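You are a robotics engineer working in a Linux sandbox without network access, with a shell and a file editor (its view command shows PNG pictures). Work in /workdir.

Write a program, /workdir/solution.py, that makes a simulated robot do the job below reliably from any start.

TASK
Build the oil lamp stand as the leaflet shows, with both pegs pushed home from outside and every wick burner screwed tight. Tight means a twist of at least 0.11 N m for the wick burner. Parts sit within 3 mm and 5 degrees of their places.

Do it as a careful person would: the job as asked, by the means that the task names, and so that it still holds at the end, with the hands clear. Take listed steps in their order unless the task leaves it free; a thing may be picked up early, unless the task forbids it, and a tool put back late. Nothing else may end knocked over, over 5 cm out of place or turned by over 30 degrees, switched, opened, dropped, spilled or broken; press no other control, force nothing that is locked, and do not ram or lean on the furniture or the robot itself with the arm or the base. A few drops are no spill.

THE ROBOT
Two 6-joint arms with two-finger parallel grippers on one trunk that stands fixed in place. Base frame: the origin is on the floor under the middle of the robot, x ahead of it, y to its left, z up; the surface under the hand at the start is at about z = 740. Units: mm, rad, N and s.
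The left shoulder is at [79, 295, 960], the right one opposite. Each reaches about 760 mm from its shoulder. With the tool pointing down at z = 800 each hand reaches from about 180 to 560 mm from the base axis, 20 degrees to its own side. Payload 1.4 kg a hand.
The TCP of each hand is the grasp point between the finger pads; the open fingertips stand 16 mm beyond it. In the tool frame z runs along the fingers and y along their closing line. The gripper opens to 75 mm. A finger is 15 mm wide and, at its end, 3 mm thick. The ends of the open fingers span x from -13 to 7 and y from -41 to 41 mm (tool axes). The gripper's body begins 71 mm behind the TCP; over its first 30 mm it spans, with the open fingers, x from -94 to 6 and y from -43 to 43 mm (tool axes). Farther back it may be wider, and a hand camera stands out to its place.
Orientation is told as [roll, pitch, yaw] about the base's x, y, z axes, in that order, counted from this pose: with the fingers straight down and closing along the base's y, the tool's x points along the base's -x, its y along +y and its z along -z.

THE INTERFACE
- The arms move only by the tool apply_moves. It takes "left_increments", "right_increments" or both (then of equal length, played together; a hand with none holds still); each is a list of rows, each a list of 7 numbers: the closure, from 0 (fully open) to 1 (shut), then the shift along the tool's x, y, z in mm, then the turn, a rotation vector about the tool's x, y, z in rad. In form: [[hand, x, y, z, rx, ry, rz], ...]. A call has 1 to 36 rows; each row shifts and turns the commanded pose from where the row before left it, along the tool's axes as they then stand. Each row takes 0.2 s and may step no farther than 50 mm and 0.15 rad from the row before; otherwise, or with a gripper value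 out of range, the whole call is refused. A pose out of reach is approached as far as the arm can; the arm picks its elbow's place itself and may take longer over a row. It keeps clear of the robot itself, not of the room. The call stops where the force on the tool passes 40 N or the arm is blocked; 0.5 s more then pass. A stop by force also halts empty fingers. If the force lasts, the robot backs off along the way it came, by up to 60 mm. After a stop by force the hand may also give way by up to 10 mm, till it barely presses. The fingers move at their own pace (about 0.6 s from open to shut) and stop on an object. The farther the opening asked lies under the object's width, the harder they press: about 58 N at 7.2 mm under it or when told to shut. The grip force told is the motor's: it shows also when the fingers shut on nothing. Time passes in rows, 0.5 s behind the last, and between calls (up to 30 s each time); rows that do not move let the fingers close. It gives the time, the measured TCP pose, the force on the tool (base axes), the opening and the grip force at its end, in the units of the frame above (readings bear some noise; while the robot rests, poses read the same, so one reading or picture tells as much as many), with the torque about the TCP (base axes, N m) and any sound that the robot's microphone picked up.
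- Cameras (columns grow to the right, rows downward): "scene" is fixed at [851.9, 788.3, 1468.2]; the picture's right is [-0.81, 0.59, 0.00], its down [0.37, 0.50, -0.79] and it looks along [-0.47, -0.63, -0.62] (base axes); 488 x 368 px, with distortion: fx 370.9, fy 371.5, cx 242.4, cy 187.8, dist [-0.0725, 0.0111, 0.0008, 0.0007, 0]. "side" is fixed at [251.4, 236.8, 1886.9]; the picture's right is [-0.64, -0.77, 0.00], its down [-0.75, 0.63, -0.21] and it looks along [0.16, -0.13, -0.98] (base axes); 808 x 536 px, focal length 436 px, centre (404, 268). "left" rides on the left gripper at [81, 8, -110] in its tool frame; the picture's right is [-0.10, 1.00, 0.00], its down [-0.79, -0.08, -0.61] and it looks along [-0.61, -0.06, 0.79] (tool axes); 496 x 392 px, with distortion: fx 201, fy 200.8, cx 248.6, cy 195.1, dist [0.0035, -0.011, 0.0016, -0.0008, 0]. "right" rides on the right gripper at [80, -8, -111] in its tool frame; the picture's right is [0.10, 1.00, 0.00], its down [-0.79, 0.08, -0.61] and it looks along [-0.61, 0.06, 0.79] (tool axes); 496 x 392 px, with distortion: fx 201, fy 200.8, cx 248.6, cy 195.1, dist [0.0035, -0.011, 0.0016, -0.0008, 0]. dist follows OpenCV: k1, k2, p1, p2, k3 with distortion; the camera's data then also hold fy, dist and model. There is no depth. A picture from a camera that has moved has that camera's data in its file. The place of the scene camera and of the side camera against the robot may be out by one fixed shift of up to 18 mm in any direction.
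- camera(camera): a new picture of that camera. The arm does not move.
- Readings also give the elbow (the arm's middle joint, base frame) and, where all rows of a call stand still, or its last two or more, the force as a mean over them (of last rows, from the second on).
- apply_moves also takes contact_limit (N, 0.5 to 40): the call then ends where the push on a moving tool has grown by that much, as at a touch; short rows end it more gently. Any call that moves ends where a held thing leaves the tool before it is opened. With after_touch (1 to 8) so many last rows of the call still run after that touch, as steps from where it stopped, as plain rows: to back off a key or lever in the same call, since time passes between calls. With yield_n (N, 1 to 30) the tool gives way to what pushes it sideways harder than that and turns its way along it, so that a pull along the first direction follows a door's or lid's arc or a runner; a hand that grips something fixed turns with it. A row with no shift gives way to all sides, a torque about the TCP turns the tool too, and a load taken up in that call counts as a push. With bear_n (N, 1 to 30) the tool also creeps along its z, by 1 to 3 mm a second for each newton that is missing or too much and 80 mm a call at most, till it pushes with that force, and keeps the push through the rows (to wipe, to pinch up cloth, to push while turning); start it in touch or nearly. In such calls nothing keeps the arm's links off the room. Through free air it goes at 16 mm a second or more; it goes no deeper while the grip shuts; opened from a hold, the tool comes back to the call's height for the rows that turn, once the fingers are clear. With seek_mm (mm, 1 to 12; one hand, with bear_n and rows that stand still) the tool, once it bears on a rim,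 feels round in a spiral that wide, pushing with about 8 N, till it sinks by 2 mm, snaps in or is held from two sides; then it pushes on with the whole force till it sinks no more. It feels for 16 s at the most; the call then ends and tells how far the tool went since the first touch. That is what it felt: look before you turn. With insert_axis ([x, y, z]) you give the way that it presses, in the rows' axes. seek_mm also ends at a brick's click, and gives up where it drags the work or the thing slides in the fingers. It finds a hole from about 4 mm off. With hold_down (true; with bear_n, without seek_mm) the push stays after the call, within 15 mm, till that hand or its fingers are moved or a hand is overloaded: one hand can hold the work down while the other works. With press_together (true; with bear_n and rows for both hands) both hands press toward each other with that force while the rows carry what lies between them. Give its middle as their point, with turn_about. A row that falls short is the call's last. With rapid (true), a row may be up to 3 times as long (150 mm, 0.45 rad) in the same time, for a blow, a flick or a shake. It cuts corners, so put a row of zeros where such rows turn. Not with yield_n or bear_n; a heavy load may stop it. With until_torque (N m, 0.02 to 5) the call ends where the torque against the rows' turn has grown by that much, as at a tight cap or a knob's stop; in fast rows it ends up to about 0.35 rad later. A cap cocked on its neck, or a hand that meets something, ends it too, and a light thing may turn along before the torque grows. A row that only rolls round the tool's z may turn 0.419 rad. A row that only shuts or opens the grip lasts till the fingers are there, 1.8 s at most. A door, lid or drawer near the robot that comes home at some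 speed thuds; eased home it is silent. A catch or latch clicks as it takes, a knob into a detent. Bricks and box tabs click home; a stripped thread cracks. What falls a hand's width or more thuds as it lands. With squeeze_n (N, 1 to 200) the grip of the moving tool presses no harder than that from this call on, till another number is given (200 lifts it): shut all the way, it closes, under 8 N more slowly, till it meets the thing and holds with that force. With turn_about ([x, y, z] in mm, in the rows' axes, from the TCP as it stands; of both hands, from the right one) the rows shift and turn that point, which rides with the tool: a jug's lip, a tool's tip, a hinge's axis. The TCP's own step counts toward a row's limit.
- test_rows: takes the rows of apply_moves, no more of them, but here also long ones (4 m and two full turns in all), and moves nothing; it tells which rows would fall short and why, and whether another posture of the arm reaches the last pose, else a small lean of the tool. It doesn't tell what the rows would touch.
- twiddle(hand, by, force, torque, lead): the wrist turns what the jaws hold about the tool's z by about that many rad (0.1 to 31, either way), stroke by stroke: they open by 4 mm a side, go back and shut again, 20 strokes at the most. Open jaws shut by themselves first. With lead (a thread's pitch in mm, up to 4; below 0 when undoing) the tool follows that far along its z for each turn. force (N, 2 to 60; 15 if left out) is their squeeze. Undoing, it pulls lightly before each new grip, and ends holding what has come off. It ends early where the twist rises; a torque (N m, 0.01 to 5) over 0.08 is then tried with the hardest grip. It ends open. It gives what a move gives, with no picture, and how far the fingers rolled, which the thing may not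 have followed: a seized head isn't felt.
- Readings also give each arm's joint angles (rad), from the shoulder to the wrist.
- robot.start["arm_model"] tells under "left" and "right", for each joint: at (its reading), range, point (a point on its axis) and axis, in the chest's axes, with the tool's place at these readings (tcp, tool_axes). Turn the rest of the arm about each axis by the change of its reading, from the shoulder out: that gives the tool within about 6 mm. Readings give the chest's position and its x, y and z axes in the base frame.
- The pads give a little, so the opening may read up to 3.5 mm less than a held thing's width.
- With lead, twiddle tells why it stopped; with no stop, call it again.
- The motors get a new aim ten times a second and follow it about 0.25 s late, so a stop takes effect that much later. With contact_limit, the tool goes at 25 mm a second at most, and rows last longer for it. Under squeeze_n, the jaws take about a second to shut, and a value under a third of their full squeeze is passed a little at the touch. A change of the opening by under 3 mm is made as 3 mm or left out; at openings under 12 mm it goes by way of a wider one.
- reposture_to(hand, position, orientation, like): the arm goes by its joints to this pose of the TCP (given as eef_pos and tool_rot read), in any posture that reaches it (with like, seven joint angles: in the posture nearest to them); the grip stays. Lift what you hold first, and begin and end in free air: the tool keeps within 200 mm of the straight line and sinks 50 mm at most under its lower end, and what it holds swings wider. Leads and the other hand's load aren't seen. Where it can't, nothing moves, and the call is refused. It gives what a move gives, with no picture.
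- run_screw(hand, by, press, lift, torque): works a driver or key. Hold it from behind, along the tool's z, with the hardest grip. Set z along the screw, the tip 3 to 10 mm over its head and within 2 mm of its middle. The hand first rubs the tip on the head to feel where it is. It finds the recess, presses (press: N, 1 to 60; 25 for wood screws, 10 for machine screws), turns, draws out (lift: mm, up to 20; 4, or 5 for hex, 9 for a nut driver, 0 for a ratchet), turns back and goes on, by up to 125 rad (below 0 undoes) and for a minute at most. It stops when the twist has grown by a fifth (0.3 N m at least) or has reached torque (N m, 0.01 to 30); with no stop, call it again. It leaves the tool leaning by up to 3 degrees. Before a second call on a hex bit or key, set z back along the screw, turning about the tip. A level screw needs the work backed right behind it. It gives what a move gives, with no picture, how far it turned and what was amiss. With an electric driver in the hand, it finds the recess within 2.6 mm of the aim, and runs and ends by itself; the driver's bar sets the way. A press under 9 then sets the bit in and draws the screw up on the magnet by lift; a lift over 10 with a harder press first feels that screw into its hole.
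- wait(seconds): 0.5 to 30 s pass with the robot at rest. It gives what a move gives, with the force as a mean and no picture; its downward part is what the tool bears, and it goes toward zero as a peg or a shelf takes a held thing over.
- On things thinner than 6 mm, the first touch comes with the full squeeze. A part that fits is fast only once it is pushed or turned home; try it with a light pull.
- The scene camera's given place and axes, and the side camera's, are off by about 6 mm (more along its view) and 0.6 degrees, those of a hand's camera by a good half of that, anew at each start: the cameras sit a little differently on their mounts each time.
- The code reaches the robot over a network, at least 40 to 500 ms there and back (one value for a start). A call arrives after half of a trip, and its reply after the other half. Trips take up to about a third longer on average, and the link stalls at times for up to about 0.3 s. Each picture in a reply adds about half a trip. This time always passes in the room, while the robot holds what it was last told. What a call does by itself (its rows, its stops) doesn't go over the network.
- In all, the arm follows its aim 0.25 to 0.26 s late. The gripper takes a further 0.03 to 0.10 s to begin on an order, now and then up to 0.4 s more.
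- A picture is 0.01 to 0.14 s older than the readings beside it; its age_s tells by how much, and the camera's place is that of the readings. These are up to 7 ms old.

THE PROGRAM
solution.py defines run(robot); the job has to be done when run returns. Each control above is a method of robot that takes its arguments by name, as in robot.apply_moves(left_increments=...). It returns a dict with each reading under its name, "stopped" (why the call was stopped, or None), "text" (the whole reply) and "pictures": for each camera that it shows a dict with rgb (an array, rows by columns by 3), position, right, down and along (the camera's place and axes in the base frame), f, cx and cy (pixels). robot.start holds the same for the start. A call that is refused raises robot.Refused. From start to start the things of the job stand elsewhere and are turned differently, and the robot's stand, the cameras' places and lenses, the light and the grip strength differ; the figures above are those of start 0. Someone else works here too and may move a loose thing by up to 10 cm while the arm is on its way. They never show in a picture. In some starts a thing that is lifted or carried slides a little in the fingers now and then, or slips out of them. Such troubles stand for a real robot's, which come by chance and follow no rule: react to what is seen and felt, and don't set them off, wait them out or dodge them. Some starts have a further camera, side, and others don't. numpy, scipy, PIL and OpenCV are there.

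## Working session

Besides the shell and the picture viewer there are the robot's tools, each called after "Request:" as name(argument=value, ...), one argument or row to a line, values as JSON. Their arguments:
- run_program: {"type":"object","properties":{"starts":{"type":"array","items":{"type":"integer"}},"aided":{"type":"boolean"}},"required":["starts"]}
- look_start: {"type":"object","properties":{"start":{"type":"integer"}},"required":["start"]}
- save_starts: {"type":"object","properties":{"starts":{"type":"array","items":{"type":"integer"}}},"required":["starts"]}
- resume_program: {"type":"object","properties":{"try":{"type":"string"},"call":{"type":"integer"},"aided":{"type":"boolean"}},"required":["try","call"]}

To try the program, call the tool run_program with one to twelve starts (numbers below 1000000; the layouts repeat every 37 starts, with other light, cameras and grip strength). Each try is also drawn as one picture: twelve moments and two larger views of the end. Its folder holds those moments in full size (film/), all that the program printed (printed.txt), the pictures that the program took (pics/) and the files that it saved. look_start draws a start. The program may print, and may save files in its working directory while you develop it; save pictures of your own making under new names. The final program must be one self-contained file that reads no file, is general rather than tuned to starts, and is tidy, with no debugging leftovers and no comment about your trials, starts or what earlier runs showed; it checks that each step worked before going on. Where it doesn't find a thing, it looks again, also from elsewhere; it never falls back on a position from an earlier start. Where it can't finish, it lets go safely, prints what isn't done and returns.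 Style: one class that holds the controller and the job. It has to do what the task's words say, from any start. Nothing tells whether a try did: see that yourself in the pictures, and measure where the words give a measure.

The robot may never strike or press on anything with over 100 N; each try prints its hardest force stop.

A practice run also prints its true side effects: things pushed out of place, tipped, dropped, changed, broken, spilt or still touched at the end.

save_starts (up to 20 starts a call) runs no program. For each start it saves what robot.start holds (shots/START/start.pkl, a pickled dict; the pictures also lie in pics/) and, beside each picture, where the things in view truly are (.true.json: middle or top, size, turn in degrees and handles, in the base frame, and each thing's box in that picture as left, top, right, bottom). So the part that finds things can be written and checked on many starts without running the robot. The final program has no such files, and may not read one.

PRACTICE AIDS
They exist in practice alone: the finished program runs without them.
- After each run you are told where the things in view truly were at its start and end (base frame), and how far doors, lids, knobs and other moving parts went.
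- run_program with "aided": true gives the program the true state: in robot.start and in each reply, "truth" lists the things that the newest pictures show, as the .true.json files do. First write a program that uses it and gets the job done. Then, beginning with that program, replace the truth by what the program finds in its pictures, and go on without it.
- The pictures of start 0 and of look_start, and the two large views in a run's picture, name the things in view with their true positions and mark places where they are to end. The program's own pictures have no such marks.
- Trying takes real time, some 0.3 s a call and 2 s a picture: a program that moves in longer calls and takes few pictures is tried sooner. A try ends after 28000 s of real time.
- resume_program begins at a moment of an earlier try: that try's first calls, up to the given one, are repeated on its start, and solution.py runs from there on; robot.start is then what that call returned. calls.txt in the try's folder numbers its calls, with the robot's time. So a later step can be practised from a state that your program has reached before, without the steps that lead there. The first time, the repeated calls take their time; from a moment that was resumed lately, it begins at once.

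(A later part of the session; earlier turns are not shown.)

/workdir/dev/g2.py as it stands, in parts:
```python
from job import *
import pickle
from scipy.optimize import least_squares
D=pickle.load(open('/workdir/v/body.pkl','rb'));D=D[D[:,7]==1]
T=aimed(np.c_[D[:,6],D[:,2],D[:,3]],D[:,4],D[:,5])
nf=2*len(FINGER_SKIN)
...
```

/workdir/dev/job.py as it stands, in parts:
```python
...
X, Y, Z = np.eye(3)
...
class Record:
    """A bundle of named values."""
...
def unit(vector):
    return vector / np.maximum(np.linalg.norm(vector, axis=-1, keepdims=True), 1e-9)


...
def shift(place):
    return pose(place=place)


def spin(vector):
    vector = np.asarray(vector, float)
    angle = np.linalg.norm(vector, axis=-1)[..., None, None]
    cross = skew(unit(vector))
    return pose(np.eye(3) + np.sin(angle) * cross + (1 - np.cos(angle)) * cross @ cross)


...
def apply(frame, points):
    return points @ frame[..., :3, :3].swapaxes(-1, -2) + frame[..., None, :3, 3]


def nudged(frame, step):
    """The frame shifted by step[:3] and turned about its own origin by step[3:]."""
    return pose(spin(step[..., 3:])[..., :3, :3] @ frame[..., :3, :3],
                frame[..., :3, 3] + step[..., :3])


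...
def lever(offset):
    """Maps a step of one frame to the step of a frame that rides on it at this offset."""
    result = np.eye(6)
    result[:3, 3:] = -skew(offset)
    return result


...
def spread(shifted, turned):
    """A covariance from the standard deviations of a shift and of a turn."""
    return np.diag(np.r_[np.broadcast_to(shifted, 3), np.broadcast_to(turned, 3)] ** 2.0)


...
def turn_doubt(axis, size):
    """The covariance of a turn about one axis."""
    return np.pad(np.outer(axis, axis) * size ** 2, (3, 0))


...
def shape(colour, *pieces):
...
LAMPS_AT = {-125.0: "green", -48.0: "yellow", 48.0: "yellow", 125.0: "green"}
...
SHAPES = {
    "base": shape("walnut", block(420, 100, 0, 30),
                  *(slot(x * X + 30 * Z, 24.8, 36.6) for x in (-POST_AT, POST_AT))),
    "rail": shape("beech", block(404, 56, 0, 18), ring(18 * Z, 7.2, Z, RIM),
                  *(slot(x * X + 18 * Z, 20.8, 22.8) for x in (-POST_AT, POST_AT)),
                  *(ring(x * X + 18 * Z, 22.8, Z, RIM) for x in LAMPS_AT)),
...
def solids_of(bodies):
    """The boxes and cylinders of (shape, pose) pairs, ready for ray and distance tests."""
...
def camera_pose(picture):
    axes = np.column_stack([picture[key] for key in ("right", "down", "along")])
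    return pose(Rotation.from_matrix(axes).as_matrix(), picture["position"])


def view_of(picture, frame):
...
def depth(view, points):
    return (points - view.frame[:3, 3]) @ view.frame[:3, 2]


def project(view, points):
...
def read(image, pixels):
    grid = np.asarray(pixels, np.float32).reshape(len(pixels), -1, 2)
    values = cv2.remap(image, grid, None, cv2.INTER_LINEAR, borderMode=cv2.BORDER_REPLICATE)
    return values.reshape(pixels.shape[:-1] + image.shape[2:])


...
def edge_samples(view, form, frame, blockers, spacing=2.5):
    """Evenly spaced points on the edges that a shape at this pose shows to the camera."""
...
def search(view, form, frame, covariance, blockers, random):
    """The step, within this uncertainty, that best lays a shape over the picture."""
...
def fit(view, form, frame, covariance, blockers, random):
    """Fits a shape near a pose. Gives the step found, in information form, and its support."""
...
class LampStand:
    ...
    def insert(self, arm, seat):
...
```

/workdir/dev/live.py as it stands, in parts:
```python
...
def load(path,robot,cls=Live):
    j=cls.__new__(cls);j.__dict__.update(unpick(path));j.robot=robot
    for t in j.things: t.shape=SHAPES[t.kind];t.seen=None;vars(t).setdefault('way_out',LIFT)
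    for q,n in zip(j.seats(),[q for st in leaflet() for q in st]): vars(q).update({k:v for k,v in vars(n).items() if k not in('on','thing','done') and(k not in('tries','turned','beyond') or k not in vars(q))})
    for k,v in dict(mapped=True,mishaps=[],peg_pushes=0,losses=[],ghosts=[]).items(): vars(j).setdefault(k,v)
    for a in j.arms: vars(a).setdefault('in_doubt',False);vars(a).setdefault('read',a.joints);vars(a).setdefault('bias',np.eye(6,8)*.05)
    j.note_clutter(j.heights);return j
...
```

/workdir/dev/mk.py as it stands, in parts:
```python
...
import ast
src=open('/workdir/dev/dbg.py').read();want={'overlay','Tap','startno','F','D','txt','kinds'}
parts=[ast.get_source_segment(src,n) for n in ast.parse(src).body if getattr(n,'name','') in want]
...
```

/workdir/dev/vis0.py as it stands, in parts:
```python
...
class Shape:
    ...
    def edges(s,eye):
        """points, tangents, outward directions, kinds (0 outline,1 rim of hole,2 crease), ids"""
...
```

```bash
cd /workdir && ls runs/038_start7013/pics | grep png | sort -n | tail -40 | tr '\n' ' '; echo; cat runs/038_start7013/pics/991_right.json | head -c 600; echo; cat > dev/pk.py <<'EOF'
"""montage of the pictures of a plain run that see a point: pk.py RUN x y z lo hi n"""
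import sys,glob,json,os,numpy as np,cv2
run=sys.argv[1];p=np.array(sys.argv[2:5],float);lo,hi,n=map(int,sys.argv[5:8]);rows=[]
for f in glob.glob(f'runs/{run}/pics/*.json'):
    b=os.path.basename(f);c=int(b.split('_')[0])
    if not lo<=c<=hi or not('left' in b or 'right' in b): continue
    d=json.load(open(f));v=p-np.array(d['position']);z=v@d['along']
    u=np.array([v@d['right'],v@d['down']])/z*d['f']+[d['cx'],d['cy']]
    if z>40 and 30<u[0]<466 and 30<u[1]<270: rows.append((c,f,u,z))
rows.sort();print(len(rows),[r[0] for r in rows][-40:])
if len(sys.argv)>8: rows=[rows[i] for i in np.linspace(0,len(rows)-1,n).astype(int)]
T=[]
for c,f,u,z in rows[-n:]:
    im=cv2.imread(f[:-5]+'.png');s=320/(201*130/z);M=np.array([[s,0,160-s*u[0]],[0,s,160-s*u[1]]])
    t=cv2.warpAffine(im,M,(320,320),flags=cv2.INTER_CUBIC);cv2.putText(t,f'{c} {z:.0f}',(4,16),0,.5,(0,255,255));T.append(t)
while len(T)%4: T.append(T[0]*0)
cv2.imwrite('v/pk.png',np.vstack([np.hstack(T[i:i+4]) for i in range(0,len(T),4)]))
EOF
./py dev/pk.py 038_start7013 451 298 844 0 2000 8 && cp v/pk.png v/pk1.png; ./py dev/pk.py 038_start5150 502 -155 844 230 420 16 all
```

```text
1073_left.png 1076_left.png 1078_left.png 1081_left.png 1084_left.png 1086_left.png 1089_left.png 1094_left.png 1097_left.png 1102_left.png 1106_left.png 1108_left.png 1110_left.png 1113_left.png 1115_left.png 1117_left.png 1119_left.png 1121_left.png 1126_left.png 1128_left.png 1131_left.png 1134_left.png 1136_left.png 1139_left.png 1147_left.png 1151_left.png 1153_left.png 1158_left.png 1161_right.png 1163_right.png 1165_right.png 1171_right.png 1173_right.png 1176_right.png 1180_right.png 1182_right.png 1188_right.png 1192_left.png 1194_left.png 1196_left.png 
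{"position": [491.3, -127.1, 965.9], "right": [-0.9499, -0.3125, -0.0049], "down": [-0.1611, 0.4762, 0.8644], "along": [-0.2678, 0.8219, -0.5028], "f": 201.0, "cx": 248.6, "cy": 195.1, "fy": 200.8, "dist": [0.0035, -0.011, 0.0016, -0.0008, 0], "model": "radial", "age_s": 0.094}
176 [862, 871, 879, 886, 892, 898, 907, 917, 940, 943, 945, 950, 952, 955, 966, 974, 984, 991, 1003, 1010, 1017, 1023, 1029, 1049, 1053, 1058, 1065, 1070, 1073, 1086, 1089, 1094, 1097, 1102, 1106, 1117, 1119, 1121, 1126, 1188]
30 [251, 253, 257, 259, 278, 280, 293, 298, 305, 307, 313, 334, 340, 345, 351, 356, 370, 375, 378, 382, 387, 389, 392, 397, 400, 402, 405, 407, 409, 414]
```

View /workdir/v/pk1.png

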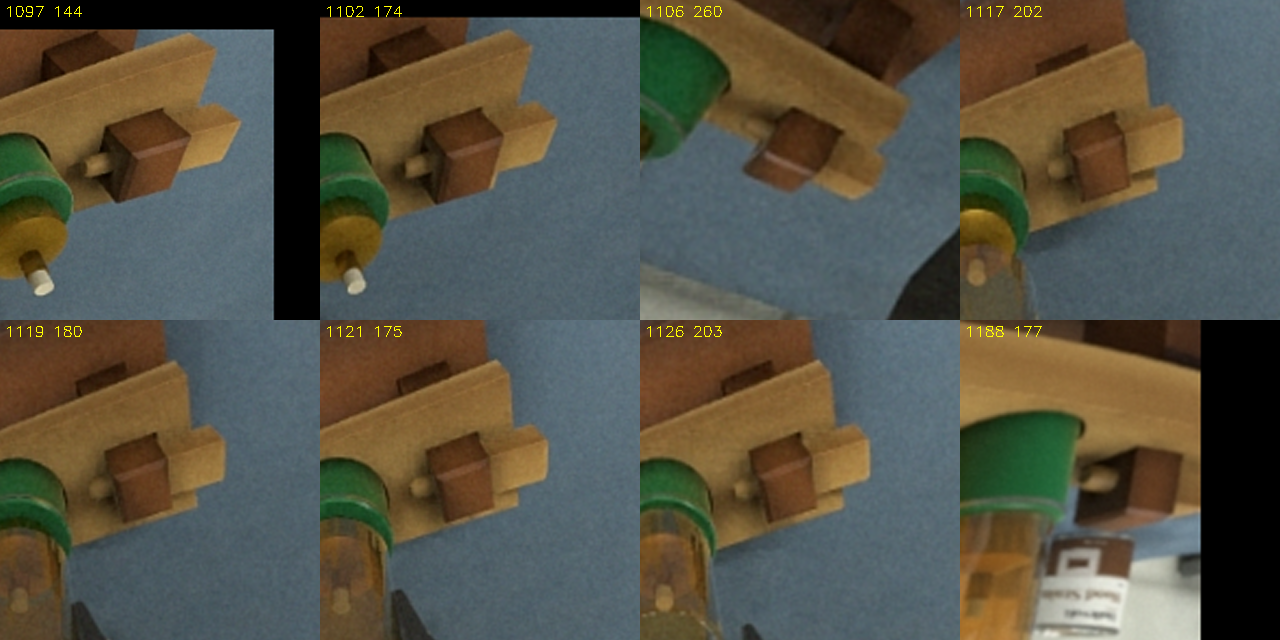

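View /workdir/v/pk.png

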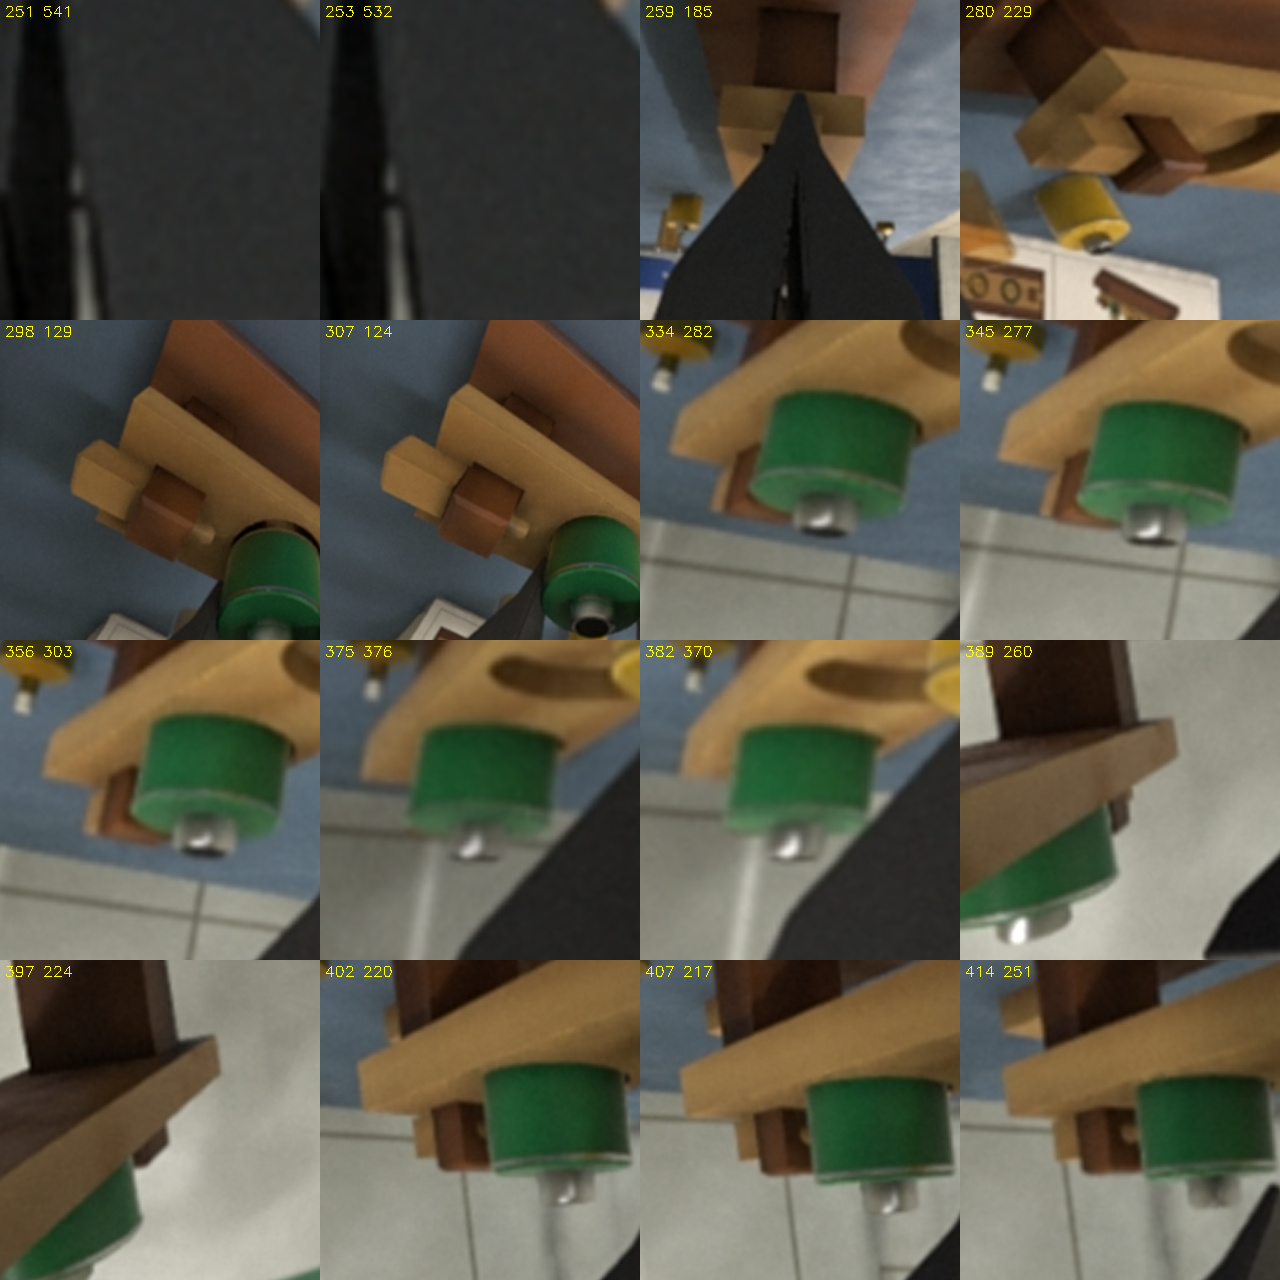

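```bash
cd /workdir && for r in runs/03[56]_*; do echo "== ${r#runs/}"; awk '/ PUSH /{p=1} p&&/ press | left | pushed| PUSH /{print} / pushed/{p=0}' $r/ev.txt | ./py -c "
import sys,re,ast
out=''
for l in sys.stdin:
    if ' PUSH ' in l or ' pushed' in l:
        v=ast.literal_eval(l[l.index('['):]);out+=(' | in ' if 'PUSH' in l else ' seen ')+','.join('%.1f'%x[2] for x in v)
    elif ' press ' in l:
        m=re.search(r'\[\((\d+),.*\] (\[.*\])',l);out+=' %s:%s'%(m[1],m[2].replace(' ','').strip('[]'))
    else: out+=' left '+l.split()[-1]
print(out)
"; grep "confirm finial" $r/ev.txt | cut -c14-; done 2>&1 | cut -c1-330
```

```text
== 035_start149
 | in 12.9,10.9 4:10.4,2.4 4:10.6,1.1 7:11.4,-0.2 10:11.6,-0.8 13:-5.5,-58.7 left 5.4 seen 5.0,0.5 | in 5.0,0.5 4:-1.5,1.0 4:-1.6,0.8 7:-1.7,0.4 10:-1.6,-0.2 left -0.9 seen -0.3,0.1
 confirm finial [-0.3, -0.2, -1.9, 0.1, 0.1, -0.6] [-0.1, -0.2, -0.2, 0.2, -0.1, -2.8]
== 035_start157
 | in 13.3,11.5 4:-0.4,-0.9 4:-0.8,-1.7 7:-1.8,-1.9 left -1.9 seen -1.5,0.4
 confirm finial [-0.1, -1.3, -0.7, -0.3, -0.0, 0.1] [-0.2, -0.7, -1.2, 0.4, 0.1, -6.8]
 confirm finial [-0.3, -1.8, -1.0, -0.9, -0.1, 0.0] [-0.1, -0.2, -0.3, 0.2, -0.1, 0.1]
== 035_start159
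 | in 10.6,12.5 4:-1.2,-1.7 4:-1.4,-2.4 7:-2.4,-3.5 7:-12.7,-30.8 left -2.9 seen 0.4,2.0
 confirm finial [-0.2, 0.1, -0.9, 1.2, -0.5, 0.2] [-0.1, 0.0, -0.5, 0.2, -0.3, 0.1]
== 035_start160
 | in 13.1,14.5 4:11.9,2.8 4:12.9,2.4 7:12.7,0.2 7:12.5,-0.0 10:-0.9,-17.5 left 6.3 seen 5.9,2.1 | in 5.9,2.1 4:0.1,0.2 4:0.8,-0.0 7:-0.1,-0.3 10:-0.3,-0.6 left -0.4 seen -1.5,1.7
 confirm finial [0.1, -0.1, 0.4, 0.5, -0.6, 0.3] [-0.0, -0.2, -0.5, 0.4, -0.1, -0.6]
== 035_start161
 | in 10.1,13.0 4:-0.9,0.5 4:-1.8,0.1 7:-2.0,0.2 left -0.9 seen -0.8,0.6
 confirm finial [0.6, -0.7, -0.2, 0.6, -0.3, -1.5] [-0.1, 0.0, -0.3, 0.1, -0.3, -3.8]
== 035_start162
 | in 10.9,9.4 4:2.4,-0.8 4:2.3,-1.3 7:2.0,-2.0 left 0.0 seen -0.3,0.2
 confirm finial [0.2, -1.4, -0.6, 0.5, -0.1, -1.4] [-0.2, -0.6, -0.3, 0.5, -0.2, -1.3]
== 035_start164
 | in 13.7,8.5 4:-0.7,1.9 4:-0.5,1.9 7:-0.6,1.1 left 0.2 seen 0.3,0.3
 confirm finial [-0.3, -3.1, -0.8, -0.8, -0.0, 0.3] [-0.2, -0.4, -0.4, 0.3, -0.1, -2.5]
== 035_start165
 | in 16.1,9.6 4:0.7,11.3 4:-0.5,11.4 7:-0.6,11.2 10:-1.5,9.9 10:-5.1,-0.6 left -2.8 seen -0.4,0.2
 confirm finial [-0.6, -0.4, -1.2, -0.1, 0.0, -0.3] [0.1, 0.1, -0.4, 0.2, 0.5, 1.3]
== 035_start167
 | in 12.5,11.4 4:-0.9,-0.3 4:-1.4,-0.8 7:-1.7,-0.7 left -1.2 seen -0.8,1.1
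 confirm finial [0.4, -2.4, -1.1, 0.2, -0.0, -0.6] [0.2, -0.4, -0.8, 0.7, -0.1, 0.5]
== 035_start170
 | in 11.5,12.5 4:-1.6,-1.5 4:-1.6,-1.6 7:-1.7,-1.7 left -1.7 seen -1.4,-0.9
== 035_start174

== 035_start183
 | in 12.3,11.6 4:-0.8,1.6 4:-0.8,0.9 7:-0.9,0.8 left -0.1 seen -1.2,-0.3
 confirm finial [0.7, 0.4, -0.6, 0.9, -0.2, -1.2] [0.0, -0.0, -0.7, 0.4, -0.0, -1.3]
== 036_start205
 | in 12.1,13.1 4:-0.9,-1.4 4:-1.6,-1.2 7:-1.9,-1.5 left -1.7 seen -0.4,-0.8
 confirm finial [0.1, -0.4, -1.4, 0.6, 0.1, -0.6] [0.3, -0.7, -0.6, 1.1, -0.1, 19.2]
 confirm finial [0.4, -4.0, -0.8, -0.6, -0.0, -0.7] [-0.1, -0.6, -1.6, 0.6, 0.4, -20.0]
 confirm finial [-0.3, -0.5, -1.4, -0.2, -0.1, 0.1] [-0.2, -0.1, -0.2, 0.0, 0.1, -1.5]
== 036_start207
 | in 11.9,10.4 4:-1.3,0.0 4:-1.2,-0.8 7:-1.7,-1.1 left -1.4 seen -0.2,-0.1
 confirm finial [1.0, -2.2, -0.2, -0.1, -0.1, -2.4] [0.6, -0.4, -1.5, 0.5, 0.1, -7.4]
 confirm finial [-0.1, -4.0, -1.0, -0.9, -0.0, 0.1] [0.1, -0.4, -0.5, 0.2, -0.1, -2.7]
== 036_start208
 | in 11.4,9.7 4:11.1,0.7 4:11.0,-0.2 7:-18.7,-4.9 left 5.4 seen 0.5,0.9
 confirm finial [-0.0, -1.9, -0.4, -0.3, -0.1, -0.3] [-0.1, -0.4, -0.2, 0.3, -0.1, -2.1]
== 036_start209
 | in 9.2,10.6 4:-0.2,-0.3 4:-0.3,-0.6 7:-0.5,-1.0 left -0.7 seen -0.0,0.3
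 confirm finial [-0.2, -1.9, -1.2, 0.1, 0.0, -0.3] [-0.1, -0.3, -0.7, 0.6, -0.2, 2.9]
== 036_start211
 | in 10.2,12.8 4:-0.2,-1.7 4:-1.0,-1.8 7:-1.7,-2.2 left -1.9 seen 0.2,-0.3
 confirm finial [-0.8, 1.5, 0.4, -0.3, -0.2, -1.2] [0.2, 0.5, -0.1, -0.4, 0.3, 1.1]
== 036_start213
 | in 10.8,10.3 4:-0.1,-1.0 4:-0.7,-1.2 7:-1.1,-1.4 left -1.3 seen -0.3,0.3
 confirm finial [-0.0, -0.2, -0.8, 0.1, 0.1, -0.1] [-0.1, -0.0, -0.2, 0.3, -0.4, -1.7]
== 036_start214
Traceback (most recent call last):
  File "<string>", line 6, in <module>
    v=ast.literal_eval(l[l.index('['):]);out+=(' | in ' if 'PUSH' in l else ' seen ')+','.join('%.1f'%x[2] for x in v)
SyntaxError: unmatched ')'
 confirm finial [0.5, -0.3, -0.4, 0.3, 0.0, -0.0] [-0.1, -0.1, -0.3, 0.3, -0.3, -0.7]
== 036_start215
 | in 11.9,10.3 4:-1.6,0.1 4:-1.5,-0.4 7:-1.7,-0.9 left -1.3 seen -0.8,-0.7
 confirm finial [-0.1, 0.3, -1.3, -0.3, -0.0, 0.1] [0.1, 0.1, -0.6, -0.0, 0.2, 1.2]
== 036_start217
 | in 11.4,13.5 4:12.1,3.0 4:13.2,1.3 7:12.6,0.9 10:12.3,0.4 13:-43.5,-25.2 left 6.3 seen 4.1,1.1 | in 4.1,1.1 4:-0.4,0.3 4:-0.4,0.4 7:-0.6,-0.4 10:-0.7,-0.7 left -0.7 seen 0.1,0.0
 confirm finial [-0.3, 1.3, -2.0, 0.0, 0.0, 0.1] [-0.2, -0.2, -0.8, 0.4, -0.1, -1.3]
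== 036_start218
 | in 12.0,15.3 4:11.1,2.6 4:11.5,1.3 7:11.5,0.5 10:11.2,-0.1 13:-3.3,-21.5 left 5.5 seen 0.6,-0.2
 confirm finial [0.0, -2.0, -0.6, -0.1, 0.0, -0.1] [-0.0, -0.5, -0.3, 0.5, 0.0, -1.4]
== 036_start219
 | in 11.8,12.3 4:-1.0,0.2 4:-0.8,-0.5 7:-0.6,-0.8 left -0.7 seen -0.7,-0.1
 confirm finial [0.5, -1.3, -0.8, -0.2, -0.1, -0.1] [0.2, -0.0, -0.4, -0.1, 0.1, -3.1]
== 036_start248
 | in 12.1,11.9 4:12.0,0.1 4:12.2,-0.2 7:12.3,-1.5 10:12.1,-1.6 13:0.8,-4.6 left -1.9 seen -0.1,0.2
 confirm finial [0.3, -0.4, 0.3, -0.1, -0.4, -0.5] [0.4, -0.3, -0.2, 0.1, 0.3, -0.3]
```

```bash
cd /workdir && cat > dev/fh.py <<'EOF'
import sys,glob,json,os
sys.path.insert(0,'/workdir/dev')
from job import *
# start: posts (x,y) left,right ; finial x,y,turn
T={285:((546,182),(587,-172),-80),281:((406,197),(406,-159),91),258:((546,112),(542,-244),89),3001:((509,148),(511,-208),-87),
4242:((474,175),(489,-180),-86),5150:((487,211),(502,-145),87),6007:((466,98),(453,-257),87),7013:((451,292),(458,-64),-88),
8101:((408,172),(400,-184),-92),9000:((456,248),(456,-108),90),12350:((504,235),(507,-121),90),31416:((462,130),(493,-225),-85)}
rng=np.random.default_rng(0);tiles=[]
def moved(form,f):
    e=form.edges.copy();e[:,:3]=apply(f,e[:,:3])
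    for a in(3,6,9): e[:,a:a+3]=e[:,a:a+3]@f[:3,:3].T
    s=form.solids.copy();s[:,:3]=apply(f,s[:,:3]);return Record(edges=e),[Record(edges=e[:0],solid=q) for q in s]
parts=[(SHAPES['rail'],shift(78*Z)),(SHAPES['base'],np.eye(4))]+[(SHAPES['post'],shift([e*178,0,8])) for e in(-1,1)]+[(SHAPES[c],shift([x,0,84])) for x,c in LAMPS_AT.items()]
for st,(l,r,turn) in T.items():
    d=np.subtract(l,r);h=np.arctan2(d[1],d[0]);base=shift([*(np.add(l,r)/2),740])@spin(h*Z);true=(turn-np.degrees(h)+90)%180-90
    fs=sorted(glob.glob(f'runs/038_start{st}/pics/*.json'),key=lambda f:int(os.path.basename(f).split('_')[0]))[-3:]
    out=[]
    for f in fs:
        p=json.load(open(f));p['rgb']=cv2.imread(f[:-5]+'.png')[...,::-1];v=view_of(p,camera_pose(p));v.table=np.float32([-0.15,0.09])
        cv2.fillPoly(v.covered,[np.array([[70,391],[60,270],[185,160],[205,290],[300,290],[305,165],[420,270],[420,391]])],1)
        fin=base@shift(84*Z);best=None
        bodies=[(a,base@b) for a,b in parts]+[(SHAPES['finial'],fin)]
        cam0=v.frame
        for trial in range(6):
            v.frame=cam0;C=spread(6,0.04)
            order=list(range(len(bodies)));rng.shuffle(order);sc=0
            for rep in range(2):
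              sc=0
              for i in order:
                form,fr=bodies[i];L=-lever(fr[:3,3]-v.frame[:3,3]);own=spread(0.6,0.004)+(turn_doubt(Z,0.12) if i==len(bodies)-1 else 0)
                q=fit(v,form,fr,L@C@L.T+own,solids_of(bodies[:i]+bodies[i+1:]),rng)
                if q and q.support>0.5:
                    K=C@L.T@np.linalg.inv(np.eye(6)+q.information@(L@C@L.T+own));v.frame=nudged(v.frame,K@q.pull);C=C-K@q.information@L@C;C=(C+C.T)/2;sc+=q.support
              C=C*3
            if not best or sc>best[0]: best=sc,v.frame,C
        v.frame=best[1];R=[]
        for k in range(4):
            q=fit(v,SHAPES['finial'],fin,spread(0.6,0.006)+turn_doubt(Z,0.15),solids_of(bodies[:-1]),rng)
            if q: R.append(np.degrees(q.step[5]))
        c=apply(fin,160*Z[None])[0];s=unit(v.frame[:3,3]-c)@fin[:3,:3]
        if R:
            sd=np.degrees(np.sqrt(np.linalg.inv(q.information+np.linalg.inv(spread(0.6,0.006)+turn_doubt(Z,0.15)))[5,5]))
            out.append(f'[{os.path.basename(f)[:-5]} s{np.round(s,1).tolist()} d{np.linalg.norm(v.frame[:3,3]-c):.0f} sc{best[0]:.1f} sup{q.support:.2f} {np.median(R):+.1f}~{np.ptp(R):.1f} sd{sd:.1f}]')
            u=project(v,c);k=240/(201*70/depth(v,c));M=np.array([[k,0,120-k*u[0]],[0,k,120-k*u[1]]])
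            t=cv2.warpAffine(p['rgb'][...,::-1].copy(),M,(240,240),flags=cv2.INTER_CUBIC)
            for x in edge_samples(v,SHAPES['finial'],nudged(fin,q.step),solids_of(bodies[:-1])).pixels: cv2.circle(t,tuple(np.rint(M@np.r_[x,1]).astype(int).tolist()),1,(0,255,0),-1)
            cv2.putText(t,f'{st} {np.median(R):+.1f}/{true:+.1f}',(3,14),0,.45,(0,255,255));tiles.append(t)
    print(st,f'true {true:+.1f}',*out[-2:],flush=True)
    if len(out)==3: del tiles[-3]
while len(tiles)%6: tiles.append(tiles[0]*0)
cv2.imwrite('v/fh.png',np.vstack([np.hstack(tiles[i:i+6]) for i in range(0,len(tiles),6)]))
EOF
time ./py dev/fh.py
```

```text
285 true +3.4 [1509_right s[0.4, 0.8, 0.4] d285 sc0.0 sup0.14 -1.4~9.9 sd4.6] [1511_right s[-0.3, 0.9, -0.4] d234 sc5.8 sup1.00 -0.0~0.0 sd8.6]
281 true +1.0 [1436_left s[0.5, 0.5, 0.7] d147 sc3.1 sup0.81 +1.3~0.0 sd0.5] [1441_left s[0.8, 0.5, -0.3] d234 sc4.7 sup0.96 -0.0~0.0 sd8.6]
258 true -0.4 [1312_right s[0.3, 0.8, 0.5] d159 sc0.8 sup0.83 -0.8~0.1 sd1.1] [1314_right s[-0.6, 0.6, 0.5] d211 sc4.1 sup0.84 -0.9~0.2 sd1.2]
3001 true +2.7 [1391_left s[0.5, 0.6, 0.6] d128 sc0.7 sup0.62 -0.2~0.1 sd3.6] [1393_left s[-0.3, 0.9, 0.2] d155 sc0.7 sup0.66 +3.2~0.1 sd1.9]
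4242 true +1.6 [1323_right s[-0.1, 1.0, 0.1] d200 sc4.8 sup0.85 +0.7~0.7 sd5.1] [1325_right s[-0.9, 0.4, 0.1] d195 sc4.2 sup0.63 +1.5~0.0 sd0.8]
5150 true -5.4 [1137_right s[-1.0, 0.3, 0.1] d166 sc4.2 sup0.68 -5.9~0.1 sd0.7] [1141_right s[-0.4, 0.8, 0.5] d192 sc3.7 sup0.79 -5.8~0.1 sd1.4]
6007 true -0.9 [1127_right s[0.6, 0.7, 0.4] d133 sc0.9 sup0.86 -0.6~0.0 sd1.1] [1129_right s[-0.6, 0.4, 0.7] d140 sc2.3 sup0.88 -0.2~0.0 sd2.5]
7013 true +0.9 [1192_left s[0.9, -0.1, 0.4] d189 sc1.4 sup0.78 -2.0~0.0 sd0.7] [1196_left s[0.5, 0.8, -0.4] d259 sc5.4 sup0.77 +0.6~0.0 sd5.2]
8101 true -0.7 [1101_right s[0.2, 0.8, 0.6] d138 sc0.8 sup0.86 +1.2~0.0 sd1.0] [1103_right s[-0.7, 0.2, 0.7] d131 sc3.7 sup0.79 -2.1~0.0 sd0.4]
9000 true +0.0 [1117_left s[0.6, 0.3, 0.8] d127 sc1.1 sup0.61 +1.0~0.0 sd0.4] [1119_left s[-0.4, 0.8, 0.4] d147 sc0.8 sup0.76 +3.6~1.6 sd1.2]
12350 true -0.5 [1318_right s[0.2, 0.9, -0.3] d200 sc6.3 sup0.82 -0.8~0.0 sd4.1] [1324_right s[-0.4, 0.7, 0.6] d132 sc0.8 sup0.79 -0.6~0.0 sd0.9]
31416 true +0.0 [1263_right s[-0.5, 0.6, 0.6] d179 sc0.7 sup0.68 +1.0~0.1 sd1.0] [1267_right s[-0.2, 1.0, -0.2] d217 sc5.3 sup0.97 -0.0~0.0 sd8.6]
real	0m24.775s
user	0m24.558s
sys	0m0.171s
```

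View /workdir/v/fh.png

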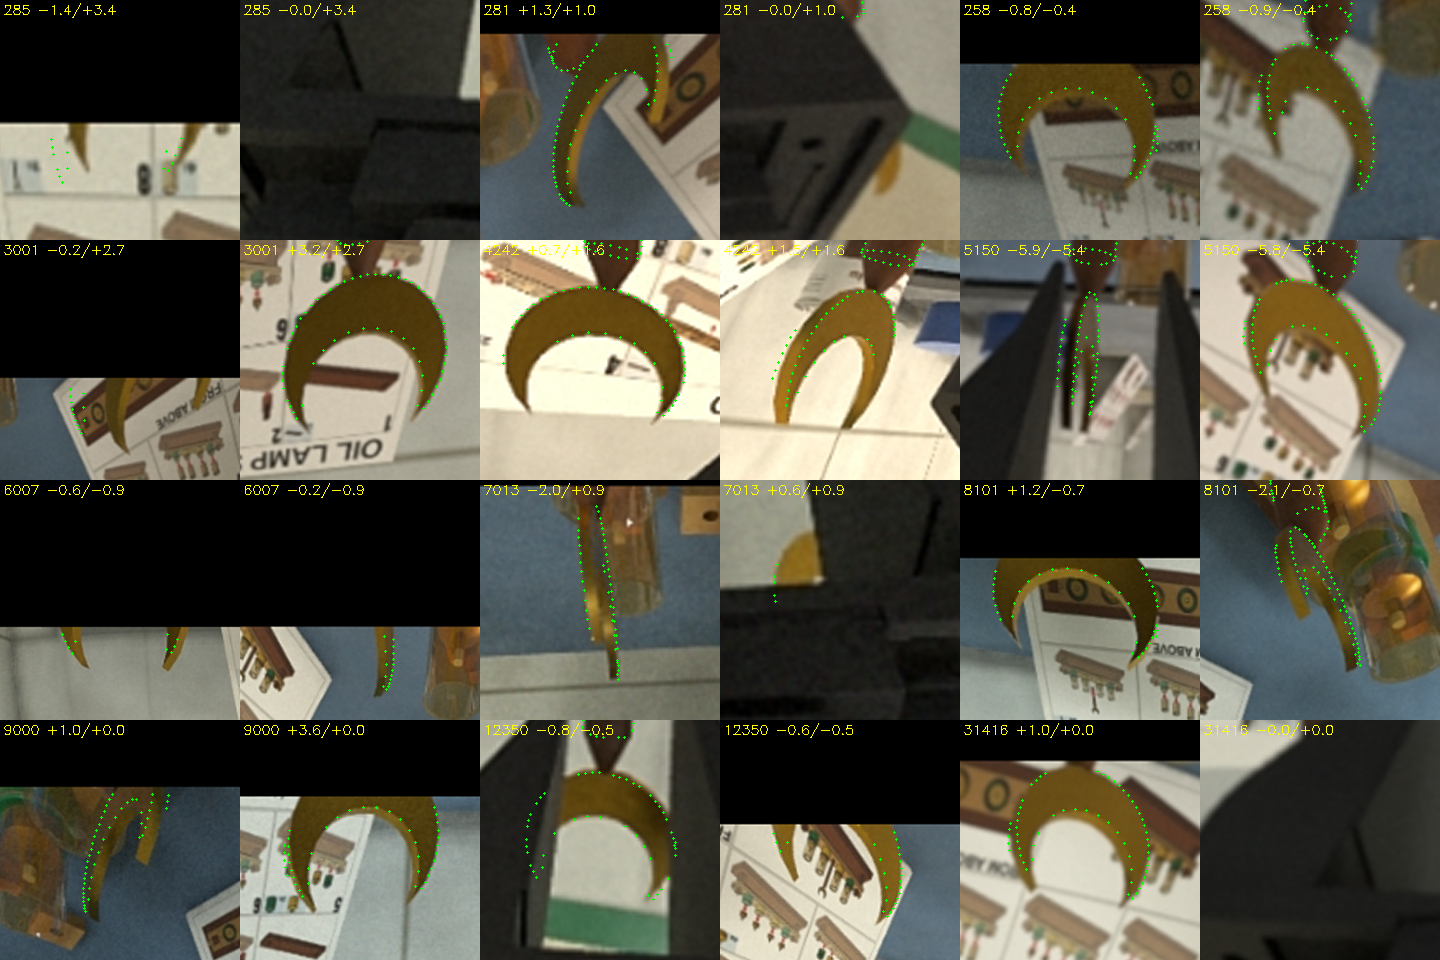

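```bash
cd /workdir && tail -22 runs/038_start5150/calls.txt | tr '\n' ';'; echo; ls runs/038_start5150/pics | grep png | sort -n | tail -9 | tr '\n' ' '; ./py - <<'EOF'
import glob,os,cv2,numpy as np
fs=sorted(glob.glob('runs/038_start5150/pics/*.png'),key=lambda f:int(os.path.basename(f).split('_')[0]))[-6:]
T=[cv2.putText(cv2.imread(f),os.path.basename(f),(4,380),0,.6,(0,255,255)) for f in fs]
cv2.imwrite('v/m.png',np.vstack([np.hstack(T[:3]),np.hstack(T[3:])]))
EOF
```

```text
1051 2368.5 s apply_moves;1052 2369.9 s apply_moves;1053 2371.4 s apply_moves;1054 2371.7 s camera;1055 2373.6 s apply_moves;1056 2375.0 s apply_moves;1057 2376.4 s apply_moves;1058 2377.9 s apply_moves;1059 2378.2 s camera;1060 2381.3 s apply_moves;1061 2381.6 s camera;1062 2383.5 s apply_moves;1063 2385.1 s apply_moves;1064 2387.2 s apply_moves;1065 2388.2 s reposture_to;1066 2390.8 s apply_moves;1067 2391.3 s camera;1068 2397.9 s apply_moves;1069 2398.2 s camera;1070 2402.0 s apply_moves;1071 2402.3 s camera;1072 2409.6 s apply_moves;
1110_right.png 1116_right.png 1118_right.png 1123_right.png 1129_right.png 1131_right.png 1137_right.png 1139_right.png 1141_right.png 
```

View /workdir/v/m.png

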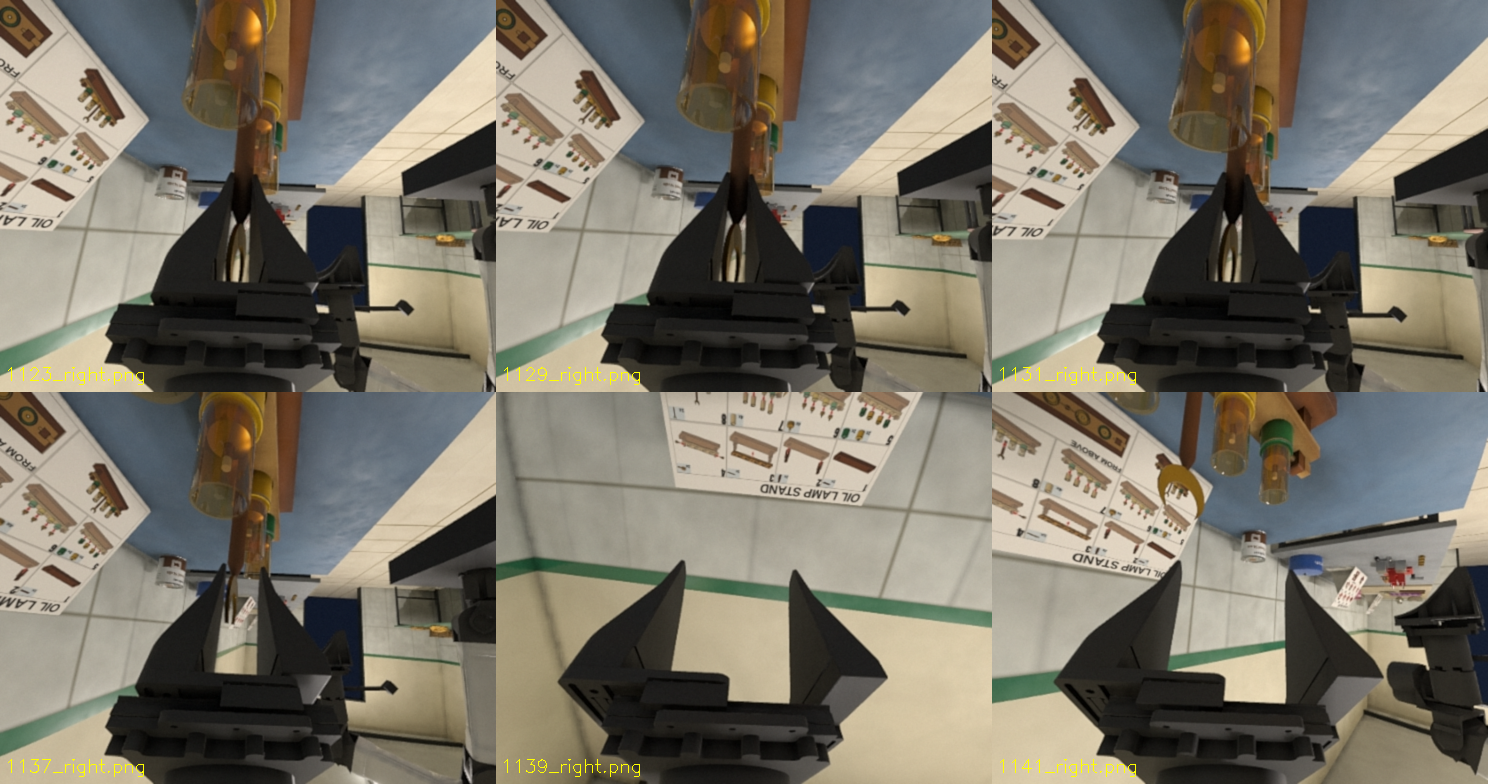

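```bash
cd /workdir && ./py - <<'EOF'
s=open('dev/fh.py').read()
s=s.replace("        c=apply(fin,160*Z[None])[0];","        KEEP.append((st,os.path.basename(f),v,fin@spin(np.radians(true)*Z),bodies[:-1],best[0],true))\n        c=apply(fin,160*Z[None])[0];").replace("rng=np","KEEP=[];rng=np",1)
s+="\nimport pickle\npickle.dump([(a,b,{k:x for k,x in vars(v).items() if k!='maps'},f,[q for _,q in bo],sc,t) for a,b,v,f,bo,sc,t in KEEP],open('v/fh.pkl','wb'))\n"
open('dev/fh.py','w').write(s)
EOF
./py dev/fh.py >/dev/null; cat > dev/fh2.py <<'EOF'
import sys,pickle
sys.path.insert(0,'/workdir/dev')
from job import *
K=pickle.load(open('v/fh.pkl','rb'));rng=np.random.default_rng(0)
use={'1393_left','1323_right','1325_right','1263_right','1314_right','1436_left','1141_right','1312_right','1101_right'}
V=[]
for st,n,v,f,bo,sc,t in K:
    if n[:-5] in use:
        v=Record(**v,maps={});q=fit(v,SHAPES['finial'],f,spread(1.5,0.004),solids_of([]),rng);V.append((st,n,v,nudged(f,q.step)))
# rectify the near face of the crescent and average
g=np.mgrid[190:130:-0.125,-30:30:0.125];T=[]
for st,n,v,f in V:
    y=2*np.sign((v.frame[:3,3]-f[:3,3])@f[:3,1])
    P=np.stack([g[1],0*g[0]+y,g[0]],-1);im=cv2.remap(v.image,np.float32(project(v,apply(f,P.reshape(-1,3))).reshape(*P.shape[:2],2)),None,cv2.INTER_CUBIC)
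    im=np.uint8(np.clip(im[...,::-1]*1.2,0,255)).copy()
    zo,ro,zi,ri=map(float,sys.argv[1:5])
    for z,r in((zo,ro),(zi,ri)):
        for a in np.linspace(0,6.28,60): cv2.circle(im,(int((r*np.sin(a)+30)*8),int((190-z-r*np.cos(a))*8)),1,(0,255,0),-1)
    cv2.putText(im,f'{st} {n}',(3,14),0,.5,(0,255,255));T.append(im)
while len(T)%3: T.append(T[0]*0)
cv2.imwrite('v/fh.png',np.vstack([np.hstack(T[i:i+3]) for i in range(0,len(T),3)][:3]))
EOF
./py dev/fh2.py 161.5 22 169 16.5
```

```text
(no output)
```

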